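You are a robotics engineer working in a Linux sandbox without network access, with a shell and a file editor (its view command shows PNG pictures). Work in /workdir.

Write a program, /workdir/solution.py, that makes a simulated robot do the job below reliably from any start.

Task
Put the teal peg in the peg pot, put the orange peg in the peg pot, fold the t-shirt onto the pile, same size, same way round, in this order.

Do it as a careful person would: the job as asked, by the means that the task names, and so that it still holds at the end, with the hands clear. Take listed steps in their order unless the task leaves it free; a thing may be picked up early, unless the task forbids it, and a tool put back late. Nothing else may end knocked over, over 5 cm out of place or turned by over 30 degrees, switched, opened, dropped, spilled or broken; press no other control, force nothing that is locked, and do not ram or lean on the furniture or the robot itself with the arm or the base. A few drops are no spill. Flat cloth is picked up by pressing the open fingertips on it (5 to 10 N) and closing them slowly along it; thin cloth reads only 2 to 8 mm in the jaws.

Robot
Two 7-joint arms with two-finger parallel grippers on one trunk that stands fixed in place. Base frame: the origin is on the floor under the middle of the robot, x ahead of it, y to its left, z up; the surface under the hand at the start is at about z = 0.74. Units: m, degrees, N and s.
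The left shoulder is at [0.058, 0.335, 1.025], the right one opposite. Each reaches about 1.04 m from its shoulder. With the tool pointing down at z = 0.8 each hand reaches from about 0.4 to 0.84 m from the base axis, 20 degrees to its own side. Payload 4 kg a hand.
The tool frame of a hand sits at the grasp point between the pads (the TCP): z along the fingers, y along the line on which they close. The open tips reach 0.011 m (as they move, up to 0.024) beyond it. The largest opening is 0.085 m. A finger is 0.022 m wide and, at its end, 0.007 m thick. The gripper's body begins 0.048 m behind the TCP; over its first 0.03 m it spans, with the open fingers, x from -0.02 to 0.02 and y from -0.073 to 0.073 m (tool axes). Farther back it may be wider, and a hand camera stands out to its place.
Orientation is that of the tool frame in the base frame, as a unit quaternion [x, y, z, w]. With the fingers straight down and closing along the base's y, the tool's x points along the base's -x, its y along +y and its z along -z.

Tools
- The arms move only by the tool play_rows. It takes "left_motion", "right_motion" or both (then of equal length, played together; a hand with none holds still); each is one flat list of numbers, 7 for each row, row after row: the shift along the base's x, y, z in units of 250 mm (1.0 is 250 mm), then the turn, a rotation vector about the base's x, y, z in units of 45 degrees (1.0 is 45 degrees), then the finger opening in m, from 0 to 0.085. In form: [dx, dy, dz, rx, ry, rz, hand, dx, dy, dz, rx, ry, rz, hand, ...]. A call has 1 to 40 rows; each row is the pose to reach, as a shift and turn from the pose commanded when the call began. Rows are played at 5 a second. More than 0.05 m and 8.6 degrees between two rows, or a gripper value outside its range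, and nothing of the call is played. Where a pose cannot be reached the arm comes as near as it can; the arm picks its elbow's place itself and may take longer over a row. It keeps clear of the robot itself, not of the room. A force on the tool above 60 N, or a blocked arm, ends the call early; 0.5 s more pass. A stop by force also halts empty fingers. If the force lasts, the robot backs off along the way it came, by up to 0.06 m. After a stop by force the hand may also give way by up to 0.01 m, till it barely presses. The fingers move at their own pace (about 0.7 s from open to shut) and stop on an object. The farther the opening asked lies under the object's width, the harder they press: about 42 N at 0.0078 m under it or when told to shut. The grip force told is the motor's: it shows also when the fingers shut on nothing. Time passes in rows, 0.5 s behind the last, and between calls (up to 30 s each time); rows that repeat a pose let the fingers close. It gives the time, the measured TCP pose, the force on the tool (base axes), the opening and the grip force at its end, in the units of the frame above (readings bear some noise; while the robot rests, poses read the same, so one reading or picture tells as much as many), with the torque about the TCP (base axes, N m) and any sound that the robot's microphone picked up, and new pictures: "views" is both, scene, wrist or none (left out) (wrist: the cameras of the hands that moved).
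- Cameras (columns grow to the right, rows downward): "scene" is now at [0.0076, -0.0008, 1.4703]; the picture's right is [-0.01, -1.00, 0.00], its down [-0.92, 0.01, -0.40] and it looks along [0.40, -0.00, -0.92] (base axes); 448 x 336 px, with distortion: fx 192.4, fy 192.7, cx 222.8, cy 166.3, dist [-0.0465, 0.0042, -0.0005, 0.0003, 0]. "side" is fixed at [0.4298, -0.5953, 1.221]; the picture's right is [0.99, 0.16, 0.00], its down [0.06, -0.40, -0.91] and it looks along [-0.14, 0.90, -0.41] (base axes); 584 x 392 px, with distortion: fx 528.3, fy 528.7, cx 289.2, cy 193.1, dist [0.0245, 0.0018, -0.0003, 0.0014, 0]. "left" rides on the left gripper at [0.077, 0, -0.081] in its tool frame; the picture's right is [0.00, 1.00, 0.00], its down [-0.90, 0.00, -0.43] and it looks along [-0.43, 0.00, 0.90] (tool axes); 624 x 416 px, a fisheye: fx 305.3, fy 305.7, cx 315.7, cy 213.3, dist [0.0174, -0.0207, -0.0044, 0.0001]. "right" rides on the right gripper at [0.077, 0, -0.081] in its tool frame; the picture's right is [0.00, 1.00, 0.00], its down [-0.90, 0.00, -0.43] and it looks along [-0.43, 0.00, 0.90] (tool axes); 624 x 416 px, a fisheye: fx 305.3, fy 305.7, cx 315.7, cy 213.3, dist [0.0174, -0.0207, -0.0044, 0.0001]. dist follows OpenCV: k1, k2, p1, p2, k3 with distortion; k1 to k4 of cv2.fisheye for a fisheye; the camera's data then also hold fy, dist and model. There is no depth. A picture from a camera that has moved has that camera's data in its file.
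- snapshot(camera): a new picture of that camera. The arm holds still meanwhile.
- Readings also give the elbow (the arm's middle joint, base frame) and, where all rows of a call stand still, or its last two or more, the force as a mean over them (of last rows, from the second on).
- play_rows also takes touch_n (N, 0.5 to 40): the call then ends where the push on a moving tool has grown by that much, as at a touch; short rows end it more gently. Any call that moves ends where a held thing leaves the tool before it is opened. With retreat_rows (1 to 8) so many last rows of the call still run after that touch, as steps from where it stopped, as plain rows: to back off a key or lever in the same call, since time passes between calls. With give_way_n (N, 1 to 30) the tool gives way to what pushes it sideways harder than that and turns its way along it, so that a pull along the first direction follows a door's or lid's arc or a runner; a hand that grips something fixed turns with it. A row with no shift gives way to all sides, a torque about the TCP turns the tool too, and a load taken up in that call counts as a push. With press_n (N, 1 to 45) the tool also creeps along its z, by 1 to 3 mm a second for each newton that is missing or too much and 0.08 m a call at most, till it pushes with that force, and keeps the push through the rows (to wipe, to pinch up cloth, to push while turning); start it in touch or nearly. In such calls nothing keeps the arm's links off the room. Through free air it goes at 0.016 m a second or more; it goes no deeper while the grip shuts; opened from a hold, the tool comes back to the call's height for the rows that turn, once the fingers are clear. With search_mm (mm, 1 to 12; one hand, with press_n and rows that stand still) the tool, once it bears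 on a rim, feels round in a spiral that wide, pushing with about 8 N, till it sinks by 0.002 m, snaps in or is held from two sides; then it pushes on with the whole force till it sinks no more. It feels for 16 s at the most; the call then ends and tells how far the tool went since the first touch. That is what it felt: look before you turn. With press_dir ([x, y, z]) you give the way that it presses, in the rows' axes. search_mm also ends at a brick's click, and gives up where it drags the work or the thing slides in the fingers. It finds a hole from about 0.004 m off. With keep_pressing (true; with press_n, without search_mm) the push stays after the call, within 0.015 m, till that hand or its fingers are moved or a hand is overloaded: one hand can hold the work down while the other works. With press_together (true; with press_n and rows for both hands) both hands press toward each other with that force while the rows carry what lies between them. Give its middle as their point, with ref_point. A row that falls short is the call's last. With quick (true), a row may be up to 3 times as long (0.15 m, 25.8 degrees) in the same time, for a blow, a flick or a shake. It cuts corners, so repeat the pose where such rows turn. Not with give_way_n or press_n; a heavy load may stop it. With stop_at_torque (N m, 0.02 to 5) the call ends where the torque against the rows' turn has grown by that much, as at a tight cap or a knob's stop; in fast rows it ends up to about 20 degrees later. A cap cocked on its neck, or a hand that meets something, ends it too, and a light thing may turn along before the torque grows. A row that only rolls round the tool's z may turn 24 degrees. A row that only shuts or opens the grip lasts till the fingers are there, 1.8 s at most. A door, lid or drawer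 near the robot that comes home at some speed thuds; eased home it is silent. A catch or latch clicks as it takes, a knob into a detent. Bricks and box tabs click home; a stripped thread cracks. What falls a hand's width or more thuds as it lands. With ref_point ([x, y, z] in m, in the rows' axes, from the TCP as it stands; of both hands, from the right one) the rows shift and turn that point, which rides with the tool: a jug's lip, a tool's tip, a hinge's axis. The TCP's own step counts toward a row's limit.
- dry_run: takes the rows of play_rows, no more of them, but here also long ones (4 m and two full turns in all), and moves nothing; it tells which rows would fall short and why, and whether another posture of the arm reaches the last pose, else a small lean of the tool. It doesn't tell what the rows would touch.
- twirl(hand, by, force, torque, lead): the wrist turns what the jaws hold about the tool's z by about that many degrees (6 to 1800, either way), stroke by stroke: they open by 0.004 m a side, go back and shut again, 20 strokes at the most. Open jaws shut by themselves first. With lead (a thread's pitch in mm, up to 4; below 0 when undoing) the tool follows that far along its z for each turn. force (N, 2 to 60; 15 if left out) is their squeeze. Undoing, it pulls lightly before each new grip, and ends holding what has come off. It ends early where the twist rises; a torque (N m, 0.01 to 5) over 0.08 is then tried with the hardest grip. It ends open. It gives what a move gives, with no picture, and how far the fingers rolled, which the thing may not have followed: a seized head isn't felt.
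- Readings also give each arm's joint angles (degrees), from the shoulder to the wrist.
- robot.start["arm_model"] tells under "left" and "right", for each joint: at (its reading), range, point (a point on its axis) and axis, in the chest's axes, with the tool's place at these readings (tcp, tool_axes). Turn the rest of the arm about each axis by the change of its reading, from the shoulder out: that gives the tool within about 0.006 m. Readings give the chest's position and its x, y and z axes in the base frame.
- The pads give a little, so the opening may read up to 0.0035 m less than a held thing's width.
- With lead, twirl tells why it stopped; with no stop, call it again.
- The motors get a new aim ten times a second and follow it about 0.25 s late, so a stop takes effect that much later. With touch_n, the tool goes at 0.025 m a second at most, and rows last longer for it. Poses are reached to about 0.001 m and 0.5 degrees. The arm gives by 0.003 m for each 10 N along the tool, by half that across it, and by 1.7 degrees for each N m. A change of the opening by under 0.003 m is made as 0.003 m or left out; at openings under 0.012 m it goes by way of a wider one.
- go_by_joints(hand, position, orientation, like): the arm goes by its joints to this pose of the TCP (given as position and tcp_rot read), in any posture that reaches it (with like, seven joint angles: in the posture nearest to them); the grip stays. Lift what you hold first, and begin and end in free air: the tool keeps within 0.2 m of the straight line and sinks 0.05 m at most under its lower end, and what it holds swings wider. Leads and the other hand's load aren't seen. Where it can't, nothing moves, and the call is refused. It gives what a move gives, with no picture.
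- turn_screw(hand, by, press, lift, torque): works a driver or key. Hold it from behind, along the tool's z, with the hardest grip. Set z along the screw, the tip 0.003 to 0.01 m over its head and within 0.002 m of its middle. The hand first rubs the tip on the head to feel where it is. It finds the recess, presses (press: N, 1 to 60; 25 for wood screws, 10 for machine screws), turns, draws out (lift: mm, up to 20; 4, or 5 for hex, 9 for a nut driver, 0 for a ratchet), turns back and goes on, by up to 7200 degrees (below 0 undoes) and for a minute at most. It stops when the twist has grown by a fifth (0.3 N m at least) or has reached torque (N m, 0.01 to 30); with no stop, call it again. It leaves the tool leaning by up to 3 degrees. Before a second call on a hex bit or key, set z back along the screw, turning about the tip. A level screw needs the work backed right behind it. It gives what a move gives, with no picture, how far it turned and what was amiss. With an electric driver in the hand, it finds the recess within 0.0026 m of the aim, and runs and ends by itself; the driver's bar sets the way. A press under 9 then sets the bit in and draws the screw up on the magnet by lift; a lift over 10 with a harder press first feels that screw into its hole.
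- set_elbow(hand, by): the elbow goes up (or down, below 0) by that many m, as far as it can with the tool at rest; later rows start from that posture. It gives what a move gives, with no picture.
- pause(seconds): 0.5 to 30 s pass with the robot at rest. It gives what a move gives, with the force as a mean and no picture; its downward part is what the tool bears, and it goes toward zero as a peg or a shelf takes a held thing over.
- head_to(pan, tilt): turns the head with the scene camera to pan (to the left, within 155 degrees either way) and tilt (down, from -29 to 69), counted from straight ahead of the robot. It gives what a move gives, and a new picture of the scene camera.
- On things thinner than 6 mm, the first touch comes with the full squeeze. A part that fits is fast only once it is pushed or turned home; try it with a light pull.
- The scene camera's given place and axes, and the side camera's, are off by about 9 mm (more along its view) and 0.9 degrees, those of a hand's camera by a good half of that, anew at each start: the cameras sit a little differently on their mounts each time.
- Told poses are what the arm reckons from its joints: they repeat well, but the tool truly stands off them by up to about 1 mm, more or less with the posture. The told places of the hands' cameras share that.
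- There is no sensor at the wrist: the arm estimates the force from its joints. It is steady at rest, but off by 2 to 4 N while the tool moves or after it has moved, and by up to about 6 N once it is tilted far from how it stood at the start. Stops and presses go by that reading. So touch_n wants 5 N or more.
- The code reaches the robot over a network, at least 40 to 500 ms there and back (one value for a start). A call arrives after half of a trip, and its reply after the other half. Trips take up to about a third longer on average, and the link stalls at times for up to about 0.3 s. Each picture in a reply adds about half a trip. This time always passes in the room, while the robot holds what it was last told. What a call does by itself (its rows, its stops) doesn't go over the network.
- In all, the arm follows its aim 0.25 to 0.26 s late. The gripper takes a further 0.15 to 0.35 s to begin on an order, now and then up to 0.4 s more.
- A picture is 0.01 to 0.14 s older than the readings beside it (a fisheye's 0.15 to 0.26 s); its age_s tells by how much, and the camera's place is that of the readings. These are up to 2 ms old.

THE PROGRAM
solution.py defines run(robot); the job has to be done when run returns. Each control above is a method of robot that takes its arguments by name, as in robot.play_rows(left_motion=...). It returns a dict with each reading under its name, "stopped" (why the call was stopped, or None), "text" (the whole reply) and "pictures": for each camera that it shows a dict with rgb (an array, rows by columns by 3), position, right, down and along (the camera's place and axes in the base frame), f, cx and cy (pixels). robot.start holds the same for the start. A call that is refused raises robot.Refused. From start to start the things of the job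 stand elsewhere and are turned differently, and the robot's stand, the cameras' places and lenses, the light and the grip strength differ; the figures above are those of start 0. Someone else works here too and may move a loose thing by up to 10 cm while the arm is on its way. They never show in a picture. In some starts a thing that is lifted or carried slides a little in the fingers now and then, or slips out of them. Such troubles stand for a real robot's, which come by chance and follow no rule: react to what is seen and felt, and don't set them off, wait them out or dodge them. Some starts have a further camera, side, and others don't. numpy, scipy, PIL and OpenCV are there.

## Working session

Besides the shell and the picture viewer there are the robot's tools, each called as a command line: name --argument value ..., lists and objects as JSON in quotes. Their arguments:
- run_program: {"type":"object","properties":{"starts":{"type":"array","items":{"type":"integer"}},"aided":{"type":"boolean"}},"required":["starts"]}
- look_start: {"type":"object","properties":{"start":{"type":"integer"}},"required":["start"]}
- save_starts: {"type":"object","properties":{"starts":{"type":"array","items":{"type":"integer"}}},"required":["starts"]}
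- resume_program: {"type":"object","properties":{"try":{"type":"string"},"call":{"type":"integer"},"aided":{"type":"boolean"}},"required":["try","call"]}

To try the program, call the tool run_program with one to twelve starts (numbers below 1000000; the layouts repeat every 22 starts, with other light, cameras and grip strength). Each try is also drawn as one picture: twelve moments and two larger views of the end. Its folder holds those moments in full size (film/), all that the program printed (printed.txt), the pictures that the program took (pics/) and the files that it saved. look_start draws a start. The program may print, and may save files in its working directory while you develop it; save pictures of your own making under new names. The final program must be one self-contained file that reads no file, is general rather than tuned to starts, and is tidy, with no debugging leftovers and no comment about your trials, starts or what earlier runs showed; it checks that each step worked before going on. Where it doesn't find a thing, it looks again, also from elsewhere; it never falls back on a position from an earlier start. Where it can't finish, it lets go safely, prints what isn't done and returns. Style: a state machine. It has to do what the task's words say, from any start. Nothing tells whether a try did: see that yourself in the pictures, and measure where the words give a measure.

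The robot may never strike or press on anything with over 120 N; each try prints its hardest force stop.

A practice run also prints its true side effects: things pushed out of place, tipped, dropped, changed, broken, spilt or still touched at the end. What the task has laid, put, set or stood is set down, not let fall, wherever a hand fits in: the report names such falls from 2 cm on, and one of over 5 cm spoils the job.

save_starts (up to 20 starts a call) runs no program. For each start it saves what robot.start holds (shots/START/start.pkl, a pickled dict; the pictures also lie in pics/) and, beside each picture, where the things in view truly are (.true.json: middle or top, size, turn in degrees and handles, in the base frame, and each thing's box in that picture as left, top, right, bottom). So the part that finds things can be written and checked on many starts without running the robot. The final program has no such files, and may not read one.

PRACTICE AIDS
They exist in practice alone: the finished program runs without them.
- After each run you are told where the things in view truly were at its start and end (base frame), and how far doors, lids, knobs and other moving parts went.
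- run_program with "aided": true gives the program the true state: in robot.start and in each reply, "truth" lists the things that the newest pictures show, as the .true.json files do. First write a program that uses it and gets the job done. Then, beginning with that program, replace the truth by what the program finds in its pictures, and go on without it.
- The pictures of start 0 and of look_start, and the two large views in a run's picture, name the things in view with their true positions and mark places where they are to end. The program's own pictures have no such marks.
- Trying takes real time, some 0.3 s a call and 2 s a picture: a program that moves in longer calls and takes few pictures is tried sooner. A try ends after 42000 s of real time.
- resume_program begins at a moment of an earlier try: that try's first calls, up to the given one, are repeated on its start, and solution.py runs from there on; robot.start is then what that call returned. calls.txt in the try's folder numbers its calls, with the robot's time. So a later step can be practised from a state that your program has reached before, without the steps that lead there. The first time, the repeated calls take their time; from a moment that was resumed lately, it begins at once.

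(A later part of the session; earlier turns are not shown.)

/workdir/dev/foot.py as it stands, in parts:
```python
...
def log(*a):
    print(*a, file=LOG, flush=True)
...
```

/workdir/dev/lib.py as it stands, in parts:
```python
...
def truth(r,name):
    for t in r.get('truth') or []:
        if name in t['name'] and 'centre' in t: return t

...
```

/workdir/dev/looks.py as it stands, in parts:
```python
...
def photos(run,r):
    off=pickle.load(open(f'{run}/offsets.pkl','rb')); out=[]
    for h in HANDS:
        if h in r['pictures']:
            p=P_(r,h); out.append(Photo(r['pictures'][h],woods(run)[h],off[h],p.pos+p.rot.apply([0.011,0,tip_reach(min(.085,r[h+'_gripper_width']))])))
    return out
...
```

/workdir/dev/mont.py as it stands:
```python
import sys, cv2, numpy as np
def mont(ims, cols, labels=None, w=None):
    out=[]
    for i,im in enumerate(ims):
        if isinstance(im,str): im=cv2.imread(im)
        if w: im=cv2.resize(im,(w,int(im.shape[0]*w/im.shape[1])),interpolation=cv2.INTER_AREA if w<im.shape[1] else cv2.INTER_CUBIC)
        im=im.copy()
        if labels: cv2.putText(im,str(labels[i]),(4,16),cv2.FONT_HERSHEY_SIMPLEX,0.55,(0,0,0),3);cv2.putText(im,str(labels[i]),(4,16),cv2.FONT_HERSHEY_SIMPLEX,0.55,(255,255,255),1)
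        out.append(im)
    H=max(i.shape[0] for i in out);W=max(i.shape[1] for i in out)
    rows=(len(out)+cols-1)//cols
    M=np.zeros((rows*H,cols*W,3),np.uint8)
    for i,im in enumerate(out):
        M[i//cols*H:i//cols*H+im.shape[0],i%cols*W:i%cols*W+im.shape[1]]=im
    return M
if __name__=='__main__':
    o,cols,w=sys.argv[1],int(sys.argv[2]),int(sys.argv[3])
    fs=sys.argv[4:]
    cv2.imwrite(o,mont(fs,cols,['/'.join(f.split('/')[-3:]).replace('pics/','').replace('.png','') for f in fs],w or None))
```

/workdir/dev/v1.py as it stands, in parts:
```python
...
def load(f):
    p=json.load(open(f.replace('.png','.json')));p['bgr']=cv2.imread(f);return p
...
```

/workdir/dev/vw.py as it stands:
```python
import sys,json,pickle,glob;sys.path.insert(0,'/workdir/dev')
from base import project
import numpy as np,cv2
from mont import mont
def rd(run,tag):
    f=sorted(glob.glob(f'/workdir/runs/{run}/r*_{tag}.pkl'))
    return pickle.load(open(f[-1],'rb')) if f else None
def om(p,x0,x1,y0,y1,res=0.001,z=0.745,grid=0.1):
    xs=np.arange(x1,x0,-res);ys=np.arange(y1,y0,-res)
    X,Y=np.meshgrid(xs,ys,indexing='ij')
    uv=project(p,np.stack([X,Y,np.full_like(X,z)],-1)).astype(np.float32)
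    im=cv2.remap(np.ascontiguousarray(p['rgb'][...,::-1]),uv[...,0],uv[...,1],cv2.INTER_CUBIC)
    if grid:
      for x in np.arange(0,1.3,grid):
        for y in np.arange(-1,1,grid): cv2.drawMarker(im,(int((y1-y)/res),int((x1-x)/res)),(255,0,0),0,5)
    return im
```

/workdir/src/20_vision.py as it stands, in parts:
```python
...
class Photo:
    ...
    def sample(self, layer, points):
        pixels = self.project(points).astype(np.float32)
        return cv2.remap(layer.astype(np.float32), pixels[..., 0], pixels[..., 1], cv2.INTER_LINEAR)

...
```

View /workdir/tmp/a.png

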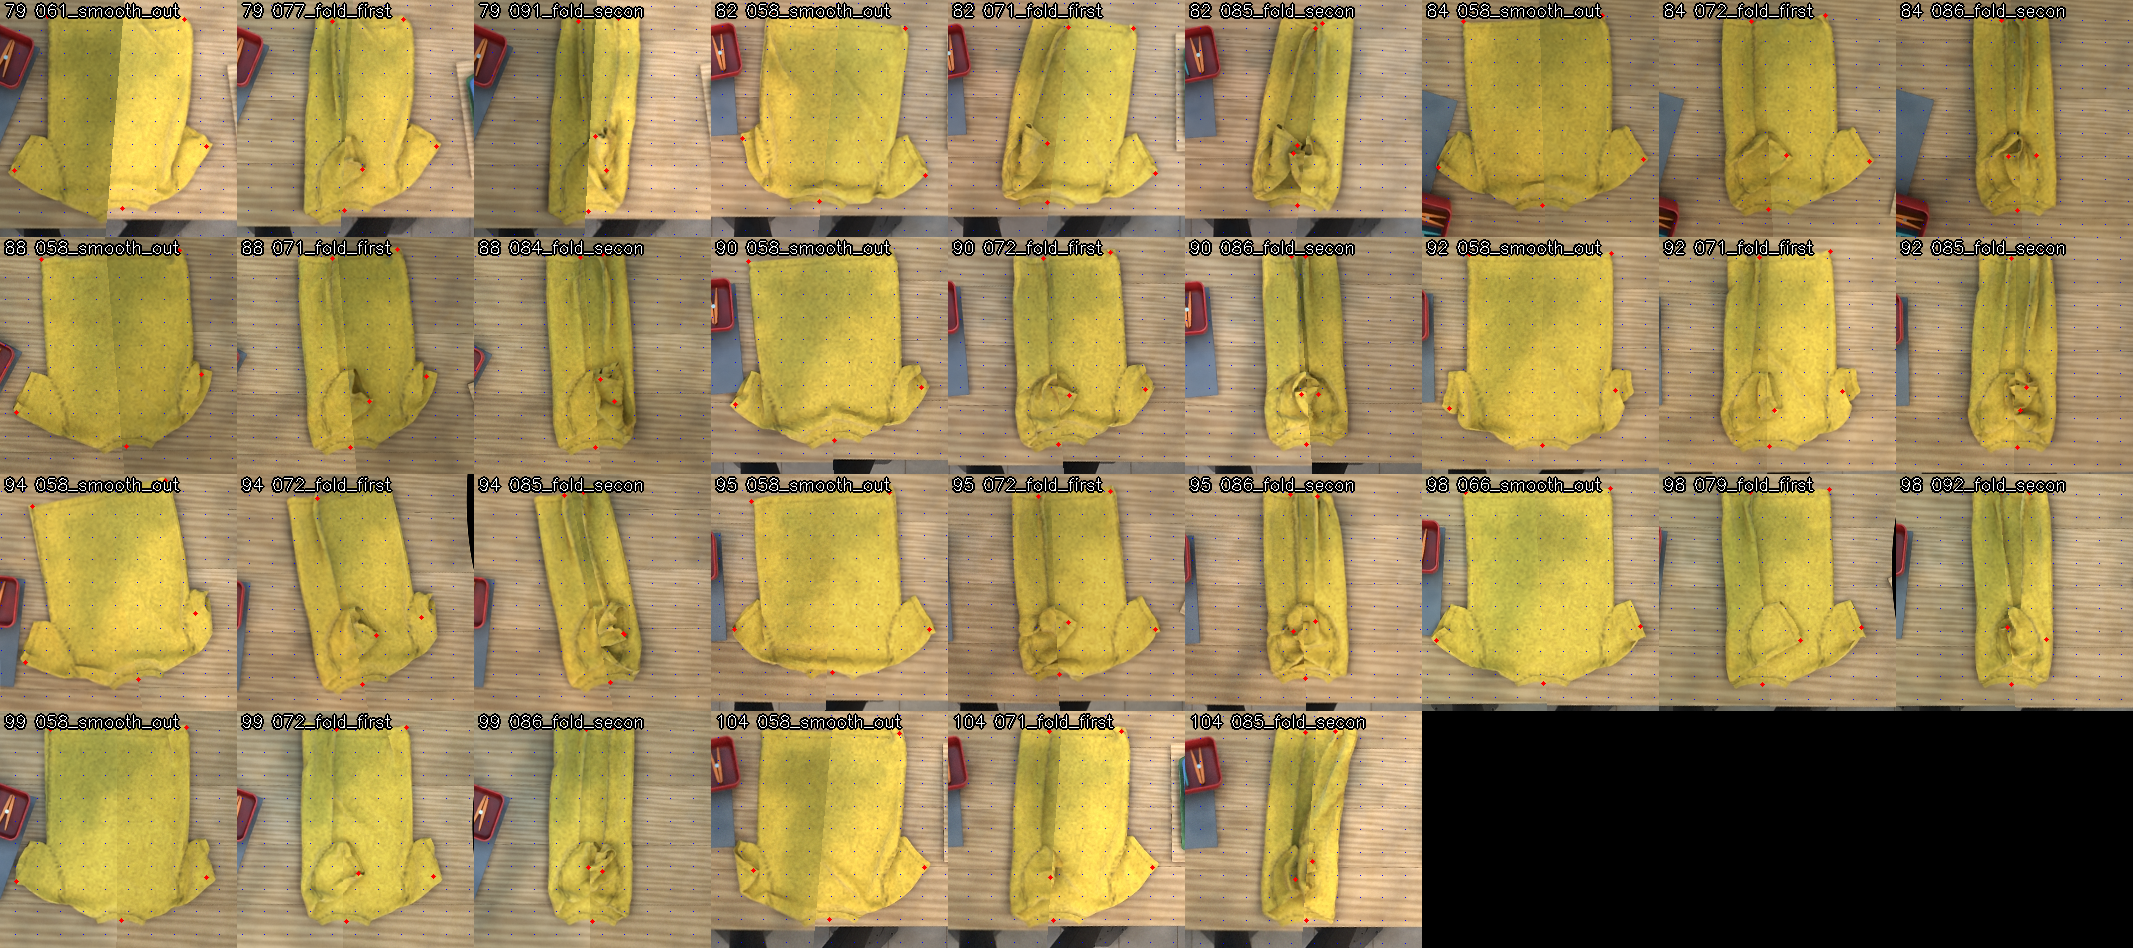

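```bash
cd /workdir && cat dev/lib.py; grep -l "put_down" runs/0*/log.txt; grep -h "     !" runs/0{08,09,12,13}_*/log.txt | cut -c1-90 | sed 's/[0-9.-]\+/N/g' | sort | uniq -c | sort -rn | head -20
cat > dev/hmap.py <<'E'
# stereo height maps of two-handed looks: hmap.py BATCH [starts] tags
import sys; sys.path.insert(0,'/workdir/dev')
from looks import *
def hmap(phs,c,half=0.16,res=0.0012,z0=0.735,z1=0.80,sig=5):
    xs=np.arange(c[0]+half,c[0]-half,-res);ys=np.arange(c[1]+half,c[1]-half,-res); X,Y=np.meshgrid(xs,ys,indexing='ij')
    G=[np.log(ph.data['rgb'][...,:2].astype(np.float32).mean(-1)+10) for ph in phs]
    G=[cv2.GaussianBlur(g,(0,0),0.9)-cv2.GaussianBlur(g,(0,0),4) for g in G]
    zs=np.arange(z0,z1,0.001); best=None
    blur=lambda a:cv2.GaussianBlur(a,(0,0),sig)
    cands=[]
    for dx in (-.004,-.003,-.002,-.001,0,.001,.002,.003,.004):
        S=[]
        for z in zs:
            P3=np.dstack([X,Y,np.full_like(X,z)]); a=phs[0].sample(G[0],P3); b=phs[1].sample(G[1],P3+[dx,0,0])
            S.append(blur(a*b)/np.sqrt(blur(a*a)*blur(b*b)+1e-12))
        S=np.array(S); cands.append((S.max(0).mean(),dx,S))
    q,dx,S=max(cands,key=lambda t:t[0]); S=ndimage.gaussian_filter(S,(1,2,2))
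    H=zs[S.argmax(0)]; return ndimage.median_filter(H,7),S.max(0),dx,(X,Y)
if __name__=='__main__':
    b=sys.argv[1]; ims=[];lab=[]; half=float(os.environ.get('HALF',.16))
    for n in eval(sys.argv[2]):
        run=f'/workdir/runs/{b}_start{n}'
        for tag in sys.argv[3].split(','):
            for f in sorted(glob.glob(f'{run}/r*_{tag}*.pkl'))[::-1]:
                r=pickle.load(open(f,'rb'))
                if not('left' in r['pictures'] and 'right' in r['pictures']): continue
                phs=photos(run,r); s=truth(r,'yellow'); c=np.array(s['centre'][:2])
                H,Q,dx,(X,Y)=hmap(phs,c,half); P3=np.dstack([X,Y,H])
                im=phs[0].sample(phs[0].data['rgb'][...,::-1],P3).astype(np.uint8)
                col=cv2.applyColorMap(np.clip((H-0.74)/0.05*255,0,255).astype(np.uint8),cv2.COLORMAP_TURBO); col[Q<0.25]//=3
                ims+=[im,col]; lab+=[f'{n} {tag[:12]}',f"top {s['top_z']} dx {dx}"]; break
    cv2.imwrite('/workdir/tmp/a.png',mont(ims,int(sys.argv[4]),lab))
E
time python dev/hmap.py 013 "[98,104]" fold_second,fold_across 4
```

```text
import sys,glob,pickle,json,time
sys.path.insert(0,'/workdir/dev')
for _f in sorted(glob.glob('/workdir/src/*.py')): exec(compile(open(_f).read(),_f,'exec'))
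from vw import rd,om
from mont import mont
from base import heap_frame
np.set_printoptions(precision=3,suppress=True,linewidth=200)
class P_:
    def __init__(s,r,h): s.pos=np.array(r[h+'_position']); s.rot=Rot.from_quat(r[h+'_tcp_rot'])
def truth(r,name):
    for t in r.get('truth') or []:
        if name in t['name'] and 'centre' in t: return t

import functools,types
Photo.__init__.__defaults__=(np.array([0.14,-0.26]),)+Photo.__init__.__defaults__[1:]
def scene_of(start):
    rb=types.SimpleNamespace(start=start); return Scene(rb,Arms(rb))
@functools.lru_cache(None)
def woods(run): return scene_of(pickle.load(open(run+'/r000_start.pkl','rb'))).wood
runs/007_start55/log.txt
runs/008_start69/log.txt
runs/008_start72/log.txt
    465      ! taken
     94      ! stopped in row N (left hand): the force on the tool changed by as much as was asked
      1      ! stopped in row N (left hand): the held thing left the tool; the commanded pose is n
real	0m15.830s
user	0m15.536s
sys	0m0.473s
```

View /workdir/tmp/a.png

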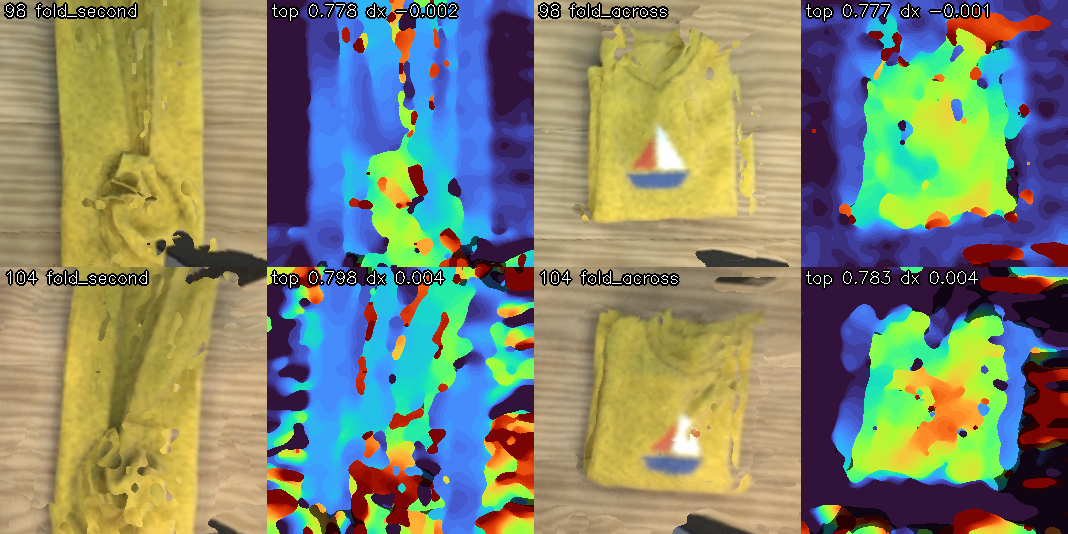

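```bash
cd /workdir && for r in 007_start55 008_start69 008_start72; do echo == $r; grep -B9 -A1 "== put_down" runs/$r/log.txt | cut -c1-250; done; grep -h "TRY" runs/01[23]_*/log.txt | awk '{print $2,$3}' | sort | uniq -c
```

```text
== 007_start55
    lane {'origin': [0.3155, -0.1789], 'angle': 0.1}
44 [+1970] turn_over pinch<turn_over play_rows n13 t136.3  | l [0.45, -0.419, 0.794] F[-6.5, 4.1, 1.3] w0.0299 j[80, 76, 21, 36, 23, 46, -72] | r [0.509, -0.411, 0.794] F[7.1, -3.6, 1.2] w0.0296 j[-25, 42, -21, 102, 20, 41, -12]
45 [+2004] turn_over pinch<turn_over play_rows n2 t137.6  | l [0.45, -0.42, 0.768] F[-6.3, 3.0, 3.9] w0.0304 j[80, 78, 22, 36, 24, 44, -74] | r [0.509, -0.411, 0.767] F[4.5, -3.1, 7.9] w0.0299 j[-24, 44, -20, 103, 22, 38, -13]
46 [+2049] turn_over pinch<turn_over play_rows n2 t139.5  | l [0.451, -0.419, 0.767] F[-6.7, 4.0, 4.7] w0.0024 j[80, 78, 22, 36, 24, 44, -74] | r [0.51, -0.41, 0.768] F[6.7, -1.6, 8.5] w0.0015 j[-24, 44, -20, 103, 22, 37, -13]
47 [+2182] turn_over carry<carry play_rows n17 t143.6 stopped in row 16 (right hand): the force on the tool passed its limit at 76 N (the readings are from after the stop) (hand on the other arm); the commanded pose is now the measured one | l [0.296
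     ! stops so far: 1, the hardest at 76 N
     ! stopped in row 16 (right hand): the force on the tool passed its limit at 76 N (the readings are from after the stop) (hand on the other arm); the commanded pose is now the measured one
     ! taken
      TRUE own [[0.314, -0.264, 0.796], [0.4, -0.288, 1.023], [0.294, -0.239, 1.133], [0.297, -0.176, 0.741]] neck [0.29, -0.17, 0.903] open 0.08 top 1.164 corners [[0.268, -0.243, 0.974], [0.411, -0.304, 0.826], [0.425, -0.291, 0.817], [0.299, -0.16
== put_down
== 008_start69
== turn_over
    lane {'origin': [0.3129, -0.2274], 'angle': 4.2}
41 [+859] turn_over pinch<pinch play_rows n23 t102.1  | l [0.366, -0.148, 0.793] F[0.5, 1.6, -1.6] w0.0304 j[42, 54, -29, 78, 29, 56, 4] | r [0.395, -0.387, 0.793] F[-0.4, -0.7, 0.2] w0.0296 j[-8, 30, 2, 126, -3, 24, -69]
42 [+875] turn_over pinch<pinch play_rows n2 t103.0  | l [0.366, -0.148, 0.766] F[-0.3, 1.3, 4.9] w0.0304 j[43, 56, -28, 78, 30, 53, 4] | r [0.395, -0.388, 0.766] F[-0.7, 0.5, 8.9] w0.03 j[-9, 34, 2, 127, -3, 18, -69]
43 [+915] turn_over pinch<pinch play_rows n2 t104.6  | l [0.368, -0.149, 0.766] F[1.2, 0.0, 4.3] w0.0016 j[43, 56, -28, 79, 30, 52, 3] | r [0.396, -0.387, 0.766] F[1.6, 0.2, 7.9] w0.0016 j[-9, 34, 2, 127, -3, 19, -69]
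    PINCH {'tag': 'turn_over', 'call': 41, 'hands': {'left': ([0.3661, -0.1482, 0.7385], 97.9, 0.03, 0.0016), 'right': ([0.395, -0.3875, 0.7385], 97.9, 0.03, 0.0016)}}
44 [+1071] turn_over carry<carry play_rows n28 t111.6  | l [0.243, -0.108, 1.223] F[-0.4, 0.3, -1.4] w0.0016 j[64, 18, -5, 53, 2, 100, -136] | r [0.257, -0.352, 1.225] F[0.0, 1.1, 0.0] w0.0008 j[-3, -22, 2, 91, 1, 99, -81]
     ! taken
      TRUE own [[0.236, -0.141, 1.203], [0.252, -0.369, 1.196], [0.3, -0.395, 0.864], [0.225, -0.139, 0.839]] neck [0.288, -0.233, 0.768] open 0.25 top 1.208 corners [[0.232, -0.085, 0.834], [0.286, -0.406, 0.863], [0.335, -0.409, 0.851], [0.251, -0.
== put_down
== 008_start72
== turn_over
    lane {'origin': [0.3104, -0.0823], 'angle': 10.3}
41 [+823] turn_over pinch<pinch play_rows n23 t104.8  | l [0.326, -0.016, 0.792] F[0.1, 0.1, 0.5] w0.0295 j[34, 41, -28, 106, 28, 39, -1] | r [0.39, -0.276, 0.792] F[0.4, 0.4, -2.4] w0.0292 j[12, 30, 4, 127, -4, 24, -81]
42 [+837] turn_over pinch<pinch play_rows n2 t105.7  | l [0.327, -0.017, 0.766] F[0.2, 2.8, 8.5] w0.0301 j[36, 44, -25, 107, 31, 35, -3] | r [0.392, -0.276, 0.766] F[-0.1, 1.2, 8.1] w0.0295 j[11, 34, 3, 128, -5, 18, -80]
43 [+876] turn_over pinch<pinch play_rows n2 t107.2  | l [0.329, -0.018, 0.766] F[2.1, 1.9, 9.3] w0.0013 j[35, 44, -25, 107, 30, 36, -3] | r [0.393, -0.275, 0.767] F[2.4, 3.4, 7.9] w0.0016 j[11, 34, 3, 128, -5, 18, -80]
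    PINCH {'tag': 'turn_over', 'call': 41, 'hands': {'left': ([0.3264, -0.017, 0.7385], 103.2, 0.03, 0.0013), 'right': ([0.3891, -0.276, 0.7385], 103.2, 0.03, 0.0016)}}
44 [+1021] turn_over carry<carry play_rows n28 t113.4  | l [0.256, 0.046, 1.224] F[0.8, -2.4, 1.0] w0.0004 j[43, 0, -12, 74, 0, 98, -135] | r [0.303, -0.22, 1.223] F[-0.1, 3.2, -1.7] w0.0016 j[22, -11, -2, 84, -1, 99, -102]
     ! taken
      TRUE own [[0.241, 0.032, 1.177], [0.3, -0.229, 1.196], [0.294, -0.252, 0.883], [0.223, 0.053, 0.843]] neck [0.238, -0.109, 0.769] open 0.18 top 1.209 corners [[0.211, 0.06, 0.854], [0.29, -0.268, 0.879], [0.32, -0.263, 0.877], [0.296, 0.048, 0.
== put_down
     18 fold_across 0
      2 fold_across 1
      2 fold_across_collar 0
     46 fold_first_side 0
      1 fold_first_side 1
     46 fold_second_side 0
     23 smooth_out 0
      1 smooth_out 1
     23 spread_by_cuffs 0
     18 stack 0
      2 stack_level 0
     23 turn_over 0
```

```bash
cd /workdir && sed -n 95,140p dev/fake2.py; python - <<'E'
import pickle,numpy as np
W=pickle.load(open('tmp/world.pkl','rb'))
u=lambda a:np.array([np.cos(np.radians(a)),np.sin(np.radians(a))])
L=np.array([.058,.335]);R=np.array([.058,-.335])
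for n in range(22):
    w=W[n]; o,a=w['pile']; h=w['heap']
    d=lambda p,S:np.hypot(np.linalg.norm(p-S),0.225)
    print(n,'table',np.round(w['table'][0],2),round(w['table'][1]),'pile',np.round(o,2),round(a),'heap',np.round(h[0],2),round(h[1]),'pot',np.round(w['pot'][0],2),'| L mid %.2f near %.2f | R mid %.2f'%(d(o+.095*u(a+90),L),d(o+.095*u(a+90)-.115*u(a),L),d(o-.095*u(a+90),R)))
E
```

```text
        for i in range(n):
            rel={}
            for h,m in M.items():
                p=O[h][0]+m[i,:3]*.25; R=Rot.from_rotvec(m[i,3:6]*45,degrees=True)*O[h][1]
                d=np.linalg.norm(p-s.cmd[h][0]);a=np.degrees((R*s.cmd[h][1].inv()).magnitude()); assert d<=.05 and a<=8.6,(d,a)
                s.q[h],e,er=s.K[h].step(s.q[h],p,R.as_matrix()); s.cmd[h]=(p,R)
                s.worst('-err',-e)
                if m[i,6]==0 and s.g[h]>0:
                    t=s.tips(h)
                    for c in ('teal','orange'):
                        if np.linalg.norm(t[:2]-s.W[c][0])<.03: s.held[h]=(c,R.inv().apply(np.r_[s.W[c][0],.753]-p),R.inv().apply(np.r_[u(s.W[c][1]),0]))
                    if not s.held[h] and t[2]<.8 and cv2.pointPolygonTest(s.cloth.astype(np.float32),tuple(t[:2]),True)>-.013: s.held[h]=('cloth',)
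                    s.t+=.7
                if m[i,6]>0 and s.held[h]:
                    if s.held[h][0]=='cloth': rel[h]=s.tips(h)
                    else: v=R.apply(s.held[h][2]); s.W[s.held[h][0]]=((p+R.apply(s.held[h][1]))[:2],np.degrees(np.arctan2(v[1],v[0])))
                    s.held[h]=None
                s.g[h]=m[i,6]
            if rel: s.released(rel); s.awake+=1.5
            s.check(); s.t+=.2
            if any(v and v[0]=='cloth' for v in s.held.values()): s.awake+=.2
        s.t+=.75
        if any(v and v[0]=='cloth' for v in s.held.values()): s.awake+=1.1
        return s.reply({'wrist':list(M),'both':list(M)+['scene'],'scene':['scene'],None:[]}[views],text)
    def go_by_joints(s,hand,position,orientation,like):
        R=Rot.from_quat(orientation); s.q[hand]=s.K[hand].step(np.radians(like),np.array(position),R.as_matrix(),iters=30)[0]; s.cmd[hand]=(np.array(position),R); s.t+=4; s.worst('unwind',1)
        return s.reply([])
    def head_to(s,pan,tilt): s.head=(pan,tilt); s.t+=1.5; return s.reply(['scene'])
    def pause(s,seconds): s.t+=seconds; return s.reply([])
def one(n,patch):
    G={'__name__':'sol'}; import glob,types
    m=types.ModuleType('sol'); sys.modules['sol']=m; G=m.__dict__
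    for f in sorted(glob.glob('/workdir/src/*.py')): exec(compile(open(f).read(),f,'exec'),G)
    G['Photo'].commonest_tint=lambda *a:np.array([.137,-.256])
    G['mount_offset']=lambda *a:(np.zeros(3),0.5)
    G['log']=lambda *a:print(*a) if 'SHORT' in a[0] else None; G['TAG']=['']
    if patch: G['P'].update(patch)
    R=Fake(n); J=G['Job']
    for name in [k for k,v in vars(J).items() if callable(v) and v.__code__.co_argcount==1 and k not in('run','__init__')]:
        def w(f,name=name):
            def g(self): R.tag=name; return f(self)
            g.__name__=name; return g
        setattr(J,name,w(getattr(J,name)))
    o=io.StringIO()
    with contextlib.redirect_stdout(o):
        try: G['run'](R)
0 table [ 0.59 -0.04] 0 pile [ 0.4  -0.47] 21 heap [ 0.35 -0.04] 4 pot [0.52 0.25] | L mid 0.81 near 0.82 | R mid 0.49
1 table [ 0.61 -0.07] 0 pile [ 0.54 -0.47] 0 heap [ 0.47 -0.03] 26 pot [0.57 0.17] | L mid 0.89 near 0.83 | R mid 0.58
2 table [ 0.67 -0.12] 0 pile [ 0.5  -0.54] -21 heap [ 0.47 -0.15] 6 pot [0.62 0.16] | L mid 0.95 near 0.86 | R mid 0.55
3 table [ 0.59 -0.25] 0 pile [ 0.37 -0.62] 2 heap [ 0.36 -0.26] 9 pot [0.52 0.09] | L mid 0.94 near 0.91 | R mid 0.54
4 table [ 0.64 -0.15] 0 pile [ 0.49 -0.56] 21 heap [ 0.53 -0.22] -3 pot [0.61 0.18] | L mid 0.92 near 0.92 | R mid 0.60
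5 table [ 0.63 -0.04] 0 pile [ 0.53 -0.42] 16 heap [0.5  0.04] -7 pot [0.55 0.26] | L mid 0.83 near 0.80 | R mid 0.57
6 table [ 0.57 -0.08] 0 pile [ 0.48 -0.47] -21 heap [ 0.44 -0.05] -9 pot [0.51 0.22] | L mid 0.88 near 0.80 | R mid 0.50
7 table [ 0.66 -0.14] 0 pile [ 0.54 -0.56] -26 heap [ 0.45 -0.13] 5 pot [0.6  0.17] | L mid 0.99 near 0.89 | R mid 0.58
8 table [ 0.62 -0.07] 0 pile [ 0.56 -0.5 ] -12 heap [ 0.42 -0.1 ] 22 pot [0.54 0.24] | L mid 0.93 near 0.86 | R mid 0.59
9 table [ 0.76 -0.17] 0 pile [ 0.65 -0.56] 10 heap [ 0.68 -0.18] 24 pot [0.72 0.11] | L mid 1.01 near 0.97 | R mid 0.72
10 table [ 0.74 -0.15] 0 pile [ 0.56 -0.53] 28 heap [ 0.63 -0.18] 31 pot [0.72 0.18] | L mid 0.94 near 0.94 | R mid 0.65
11 table [ 0.6  -0.28] 0 pile [ 0.5  -0.69] -23 heap [ 0.5  -0.22] 24 pot [0.57 0.08] | L mid 1.08 near 1.00 | R mid 0.64
12 table [ 0.81 -0.08] 0 pile [ 0.82 -0.54] 8 heap [ 0.65 -0.03] 12 pot [0.74 0.16] | L mid 1.11 near 1.04 | R mid 0.86
13 table [ 0.72 -0.09] 0 pile [ 0.55 -0.47] 11 heap [ 0.54 -0.12] 28 pot [0.69 0.14] | L mid 0.88 near 0.85 | R mid 0.60
14 table [0.8  0.45] 46 pile [0.95 0.14] 66 heap [0.72 0.35] 61 pot [0.59 0.53] | L mid 0.85 near 0.83 | R mid 1.09
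15 table [ 0.72 -0.18] 0 pile [ 0.63 -0.59] 29 heap [ 0.61 -0.23] 28 pot [0.65 0.09] | L mid 1.02 near 1.02 | R mid 0.74
16 table [ 0.71 -0.1 ] 0 pile [ 0.6  -0.52] 2 heap [ 0.5  -0.07] -4 pot [0.68 0.12] | L mid 0.96 near 0.90 | R mid 0.65
17 table [ 0.76 -0.13] 0 pile [ 0.65 -0.55] 18 heap [ 0.58 -0.12] -4 pot [0.71 0.12] | L mid 1.00 near 0.97 | R mid 0.73
18 table [ 0.56 -0.14] 0 pile [ 0.41 -0.56] -11 heap [ 0.48 -0.16] 12 pot [0.31 0.1 ] | L mid 0.91 near 0.85 | R mid 0.51
19 table [ 0.61 -0.11] 0 pile [ 0.55 -0.5 ] -15 heap [ 0.46 -0.22] 28 pot [0.59 0.2 ] | L mid 0.93 near 0.85 | R mid 0.58
20 table [ 0.76 -0.15] 0 pile [ 0.69 -0.53] -15 heap [ 0.63 -0.21] 23 pot [0.72 0.17] | L mid 1.04 near 0.95 | R mid 0.71
21 table [0.77 0.29] 0 pile [ 0.58 -0.14] 30 heap [0.65 0.23] 21 pot [0.78 0.67] | L mid 0.66 near 0.63 | R mid 0.62
```

```bash
cd /workdir && ls runs/013_start104/pics | head -80; cat dev/sides.py dev/mont.py | head -50; python - <<'E'
import sys; sys.path.insert(0,'dev')
from lib import *
ims=[];lab=[]
for f in ['r071_fold_first_side','r082_fold_second_side','r085_fold_second_side']:
    r=pickle.load(open(f'runs/013_start104/{f}.pkl','rb'))
    for c,p in r['pictures'].items(): ims.append(p['rgb'][...,::-1].copy()); lab.append(f+' '+c)
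r=pickle.load(open(f'runs/013_start104/r068_fold_first_side.pkl','rb'))
ims.append(r['pictures']['side']['rgb'][...,::-1].copy()); lab.append('68')
cv2.imwrite('tmp/a.png',mont(ims,3,lab))
E
```

```text
000_left.json
000_left.png
000_right.json
000_right.png
000_scene.json
000_scene.png
000_side.json
000_side.png
006_scene.json
006_scene.png
007_right.json
007_right.png
010_left.json
010_left.png
011_left.json
011_left.png
023_left.json
023_left.png
025_left.json
025_left.png
037_left.json
037_left.png
039_left.json
039_left.png
042_right.json
042_right.png
049_side.json
049_side.png
051_side.json
051_side.png
055_left.json
055_left.png
055_right.json
055_right.png
063_side.json
063_side.png
066_side.json
066_side.png
068_left.json
068_left.png
068_right.json
068_right.png
076_side.json
076_side.png
078_side.json
078_side.png
080_left.json
080_left.png
080_right.json
080_right.png
093_side.json
093_side.png
097_left.json
097_left.png
097_right.json
097_right.png
111_side.json
111_side.png
114_left.json
114_left.png
114_right.json
114_right.png
121_side.json
121_side.png
123_left.json
123_left.png
123_right.json
123_right.png
126_right.json
126_right.png
132_side.json
132_side.png
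133_scene.json
133_scene.png
135_side.json
135_side.png
136_scene.json
136_scene.png
139_right.json
139_right.png
# side snapshots: sides.py BATCH [starts] tag cols w  [crop x0,y0,x1,y1]
import sys; sys.path.insert(0,'/workdir/dev')
from lib import *
b=sys.argv[1]; ims=[];lab=[]
for n in eval(sys.argv[2]):
    for f in sorted(glob.glob(f'/workdir/runs/{b}_start{n}/r*_{sys.argv[3]}*.pkl')):
        r=pickle.load(open(f,'rb'))
        if 'side' in r['pictures'] and 'start' not in f.split('/')[-1]:
            im=np.ascontiguousarray(r['pictures']['side']['rgb'][...,::-1])
            if len(sys.argv)>6: x0,y0,x1,y1=eval(sys.argv[6]); im=im[y0:y1,x0:x1]
            ims.append(im); lab.append(f"{n} {f.split('/')[-1][1:-4]}")
cv2.imwrite('/workdir/tmp/a.png',mont(ims,int(sys.argv[4]),lab,int(sys.argv[5])))
import sys, cv2, numpy as np
def mont(ims, cols, labels=None, w=None):
    out=[]
    for i,im in enumerate(ims):
        if isinstance(im,str): im=cv2.imread(im)
        if w: im=cv2.resize(im,(w,int(im.shape[0]*w/im.shape[1])),interpolation=cv2.INTER_AREA if w<im.shape[1] else cv2.INTER_CUBIC)
        im=im.copy()
        if labels: cv2.putText(im,str(labels[i]),(4,16),cv2.FONT_HERSHEY_SIMPLEX,0.55,(0,0,0),3);cv2.putText(im,str(labels[i]),(4,16),cv2.FONT_HERSHEY_SIMPLEX,0.55,(255,255,255),1)
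        out.append(im)
    H=max(i.shape[0] for i in out);W=max(i.shape[1] for i in out)
    rows=(len(out)+cols-1)//cols
    M=np.zeros((rows*H,cols*W,3),np.uint8)
    for i,im in enumerate(out):
        M[i//cols*H:i//cols*H+im.shape[0],i%cols*W:i%cols*W+im.shape[1]]=im
    return M
if __name__=='__main__':
    o,cols,w=sys.argv[1],int(sys.argv[2]),int(sys.argv[3])
    fs=sys.argv[4:]
    cv2.imwrite(o,mont(fs,cols,['/'.join(f.split('/')[-3:]).replace('pics/','').replace('.png','') for f in fs],w or None))
```

View /workdir/tmp/a.png

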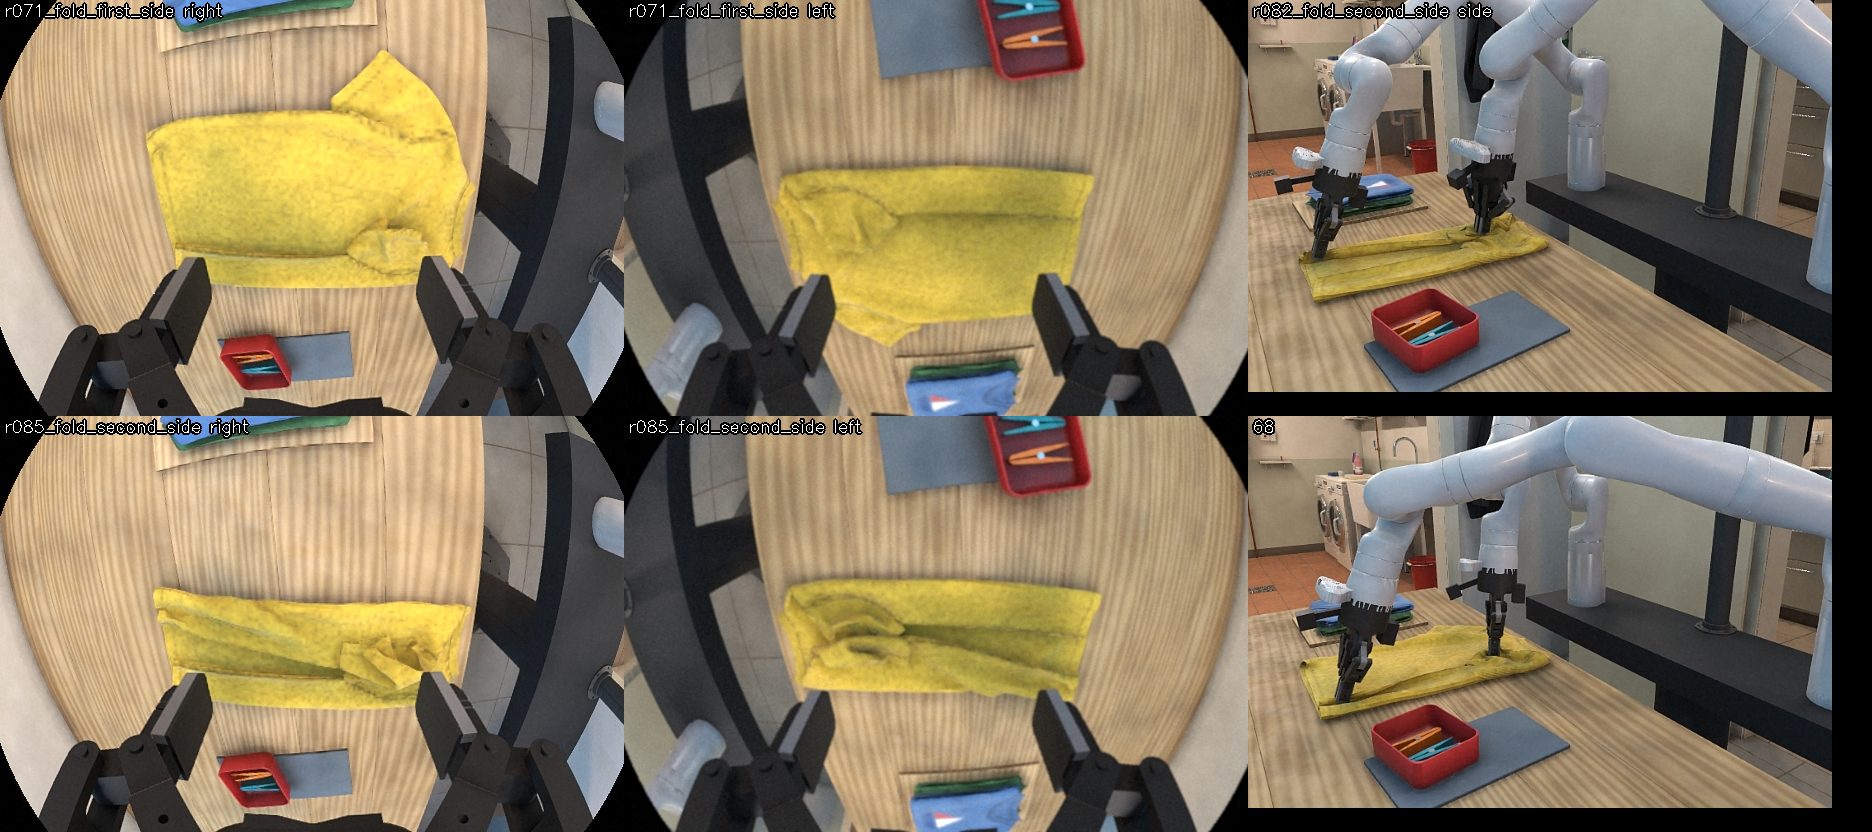

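```bash
cd /workdir && python dev/folds.py 012 "range(92,102)" 2>&1 | cut -c1-200; python dev/folds.py 012 "[103,104]" | cut -c1-200; for n in 92 93 94 95 96 97 98 99 100 101 103 104; do grep -o "VAR.*" runs/012_start$n/solution.py >/dev/null; done; tail -12 runs/012_start92/solution.py; grep -n "^P = " -A5 old/src_012/60_job.py; grep -n "short" -B2 -A6 old/src_012/60_job.py | tail -50
```

```text
92 seq0 b0.027 len 0.434 w 0.326 area 0.1435 neck [ 0.009 -0.   ] z0.742 | [94, 95, 91, 88, 84] hem 9 cuff -27 | [87, 87, 87, 88, 86] hem 28 cuff -34
93 seq0 b0.027 len 0.438 w 0.317 area 0.1384 neck [ 0.01  -0.015] z0.742 | [96, 91, 89, 87, 85] hem 1 cuff -19 | [93, 96, 95, 97, 92] hem 35 cuff -4
94 seq0 b0.027 len 0.426 w 0.316 area 0.1388 neck [0.006 0.006] z0.742 | [93, 92, 91, 90, 80] hem 24 cuff -28 | [87, 88, 89, 82, 71] hem 47 cuff -37
95 seq0 b0.027 len 0.432 w 0.313 area 0.1369 neck [ 0.005 -0.   ] z0.742 | [92, 89, 85, 82, 82] hem 8 cuff -27 | [86, 88, 87, 80, 70] hem 12 cuff -23
96 seq0 b0.027 len 0.430 w 0.316 area 0.1405 neck [ 0.005 -0.01 ] z0.742 | [95, 90, 88, 76, 76] hem 6 cuff -13 | [96, 97, 95, 84, 66] hem 31 cuff -18
Traceback (most recent call last):
  File "/workdir/dev/folds.py", line 21, in <module>
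    flat=[s for s in S if s[0] in('turn_over','smooth_out')][-1]; c=flat[1].centred(.52,.92); fr=c.frame
         ~~~~~~~~~~~~~~~~~~~~~~~~~~~~~~~~~~~~~~~~~~~~~~~~~~~^^^^
IndexError: list index out of range
103 seq0 b0.027 len 0.435 w 0.319 area 0.1365 neck [ 0.003 -0.011] z0.742 | [96, 90, 89, 81, 76] hem 13 cuff -32 | [93, 90, 89, 87, 86] hem 17 cuff -38
104 seq0 b0.027 len 0.444 w 0.316 area 0.1395 neck [ 0.014 -0.002] z0.742 | [86, 83, 83, 76, 73] hem 2 cuff -42 | [86, 92, 93, 90, 80] hem 19 cuff -25
        pickle.dump(robot.start, open('r000_start.pkl', 'wb'))
        _run(Spy(robot))
    except Exception:
        log(traceback.format_exc()); print(traceback.format_exc()[-300:])
SNAP = True
RESUME = {}
def _s(l, r=None): return dict(sl=l, sr=r or l)
_c1 = dict(end_lean=1.0, cuff_sweep=0.015); _c2 = dict(cuff_bite=0.03, cuff_open=0.045); _c3 = dict(drop2=0.032)
VAR = {92: dict(**_s(.155), late=True), 93: dict(**_s(.13), **_c1), 94: dict(**_s(.115), **_c2, late=True), 95: dict(**_s(.08), **_c3),
       96: dict(**_s(.155), **_c1, **_c2, half_lat=0.068), 97: dict(**_s(.13), late=True, half_sweep=0.0), 98: dict(**_s(.06, .16), **_c1, late=True),
       99: dict(**_s(.06, .14), **_c2), 100: dict(**_s(.10), **_c3, **_c1, late=True), 101: dict(**_s(.175), **_c2, **_c3, half_arc=0.85),
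       103: dict(**_s(.13), scoop_bite=0.02, half_arc=0.55, late=True), 104: dict(**_s(.14), scoop_lean=18, half_bite=0.028, half_open=0.03)}
10:P = dict(bite=0.027, opening=0.03, let=0.03, hem_bite=0.034, hem_in=0.009, hem_stretch=0.004, s=0.13, sh_bite=0.024, late=False, lay_drag=0.03,
11-         line_cuff=-0.003, line_hem=-0.010, side_arc=0.6, stretch=0.005, cuff_roll=60, cross_lean=36, own_lean=20, drop=0.01, drop2=0.022, end_lean=0.3,
12-         cuff_bite=0.028, cuff_open=0.03, cuff_sweep=0.03, half_allow=0.0, half_arc=0.7, half_lat=0.075, half_bite=0.036, half_open=0.04, half_drop=0.026, half_sweep=0.02,
13-         scoop_open=0.045, scoop_bite=0.028, scoop_lean=10, sl=0.13, sr=0.13, k=1.3)
14-
15-
242-        lead = P["k"] * (0.105 - middle)
243-        goal = Frame(pile.frame.point(-shirt.length / 2, 0), pile.frame.angle)
244:        for short in np.arange(0, 0.2, 0.005):
245:            near = Frame(goal.origin - short * unit(arms.bearing("left", goal.origin)), goal.angle)
246-            try:
247-                down = [holding(near, lead * share, PILE_TOP + height) for share, height in
248-                        ((1, droop), (0.55, 0.6 * droop), (0.15, 0.27 * droop), (0, 0.013))]
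249-            except Stuck:
250-                continue
251-            if np.linalg.norm(down[-1]["left"].lean) < 70:
252-                break
253:        log("    SHORT", short, [np.round(station["left"].lean) for station in down])
254-        over = [holding(Frame(frame.origin + (near.origin - frame.origin) * t, frame.angle + (near.angle - frame.angle) * t), lead * t, PILE_TOP + droop)
255-                for t in (0, 0.25, 0.5, 0.75)]
256-        if not (handling.carry(*over, down[0], step=0.035) and handling.carry(*down[1:], step=0.02)):
257-            return self.put_down
258-        handling.release({"left": at(goal.left * 0.015, 0) - 0.03 * arms.pose["left"].fingers})
259:        if short > 0.01:
260-            handling.carry(holding(near, 0, PILE_TOP + 0.03, ["right"]), holding(goal, 0, PILE_TOP + 0.03, ["right"]),
261-                           holding(goal, 0, PILE_TOP + 0.013, ["right"]), step=0.02)
262-        handling.release({"right": at(goal.left * -0.015, 0) - 0.03 * arms.pose["right"].fingers})
263-        arms.rest("left")
264-        return self.inspect
265-
```

```bash
cd /workdir && HALF=0.25 python dev/looks.py 012 "[92,93,94,95,96,98,99,100,101,103,104]" fold_second,fold_across 0.0018 8 1
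```

```text
(no output)
```

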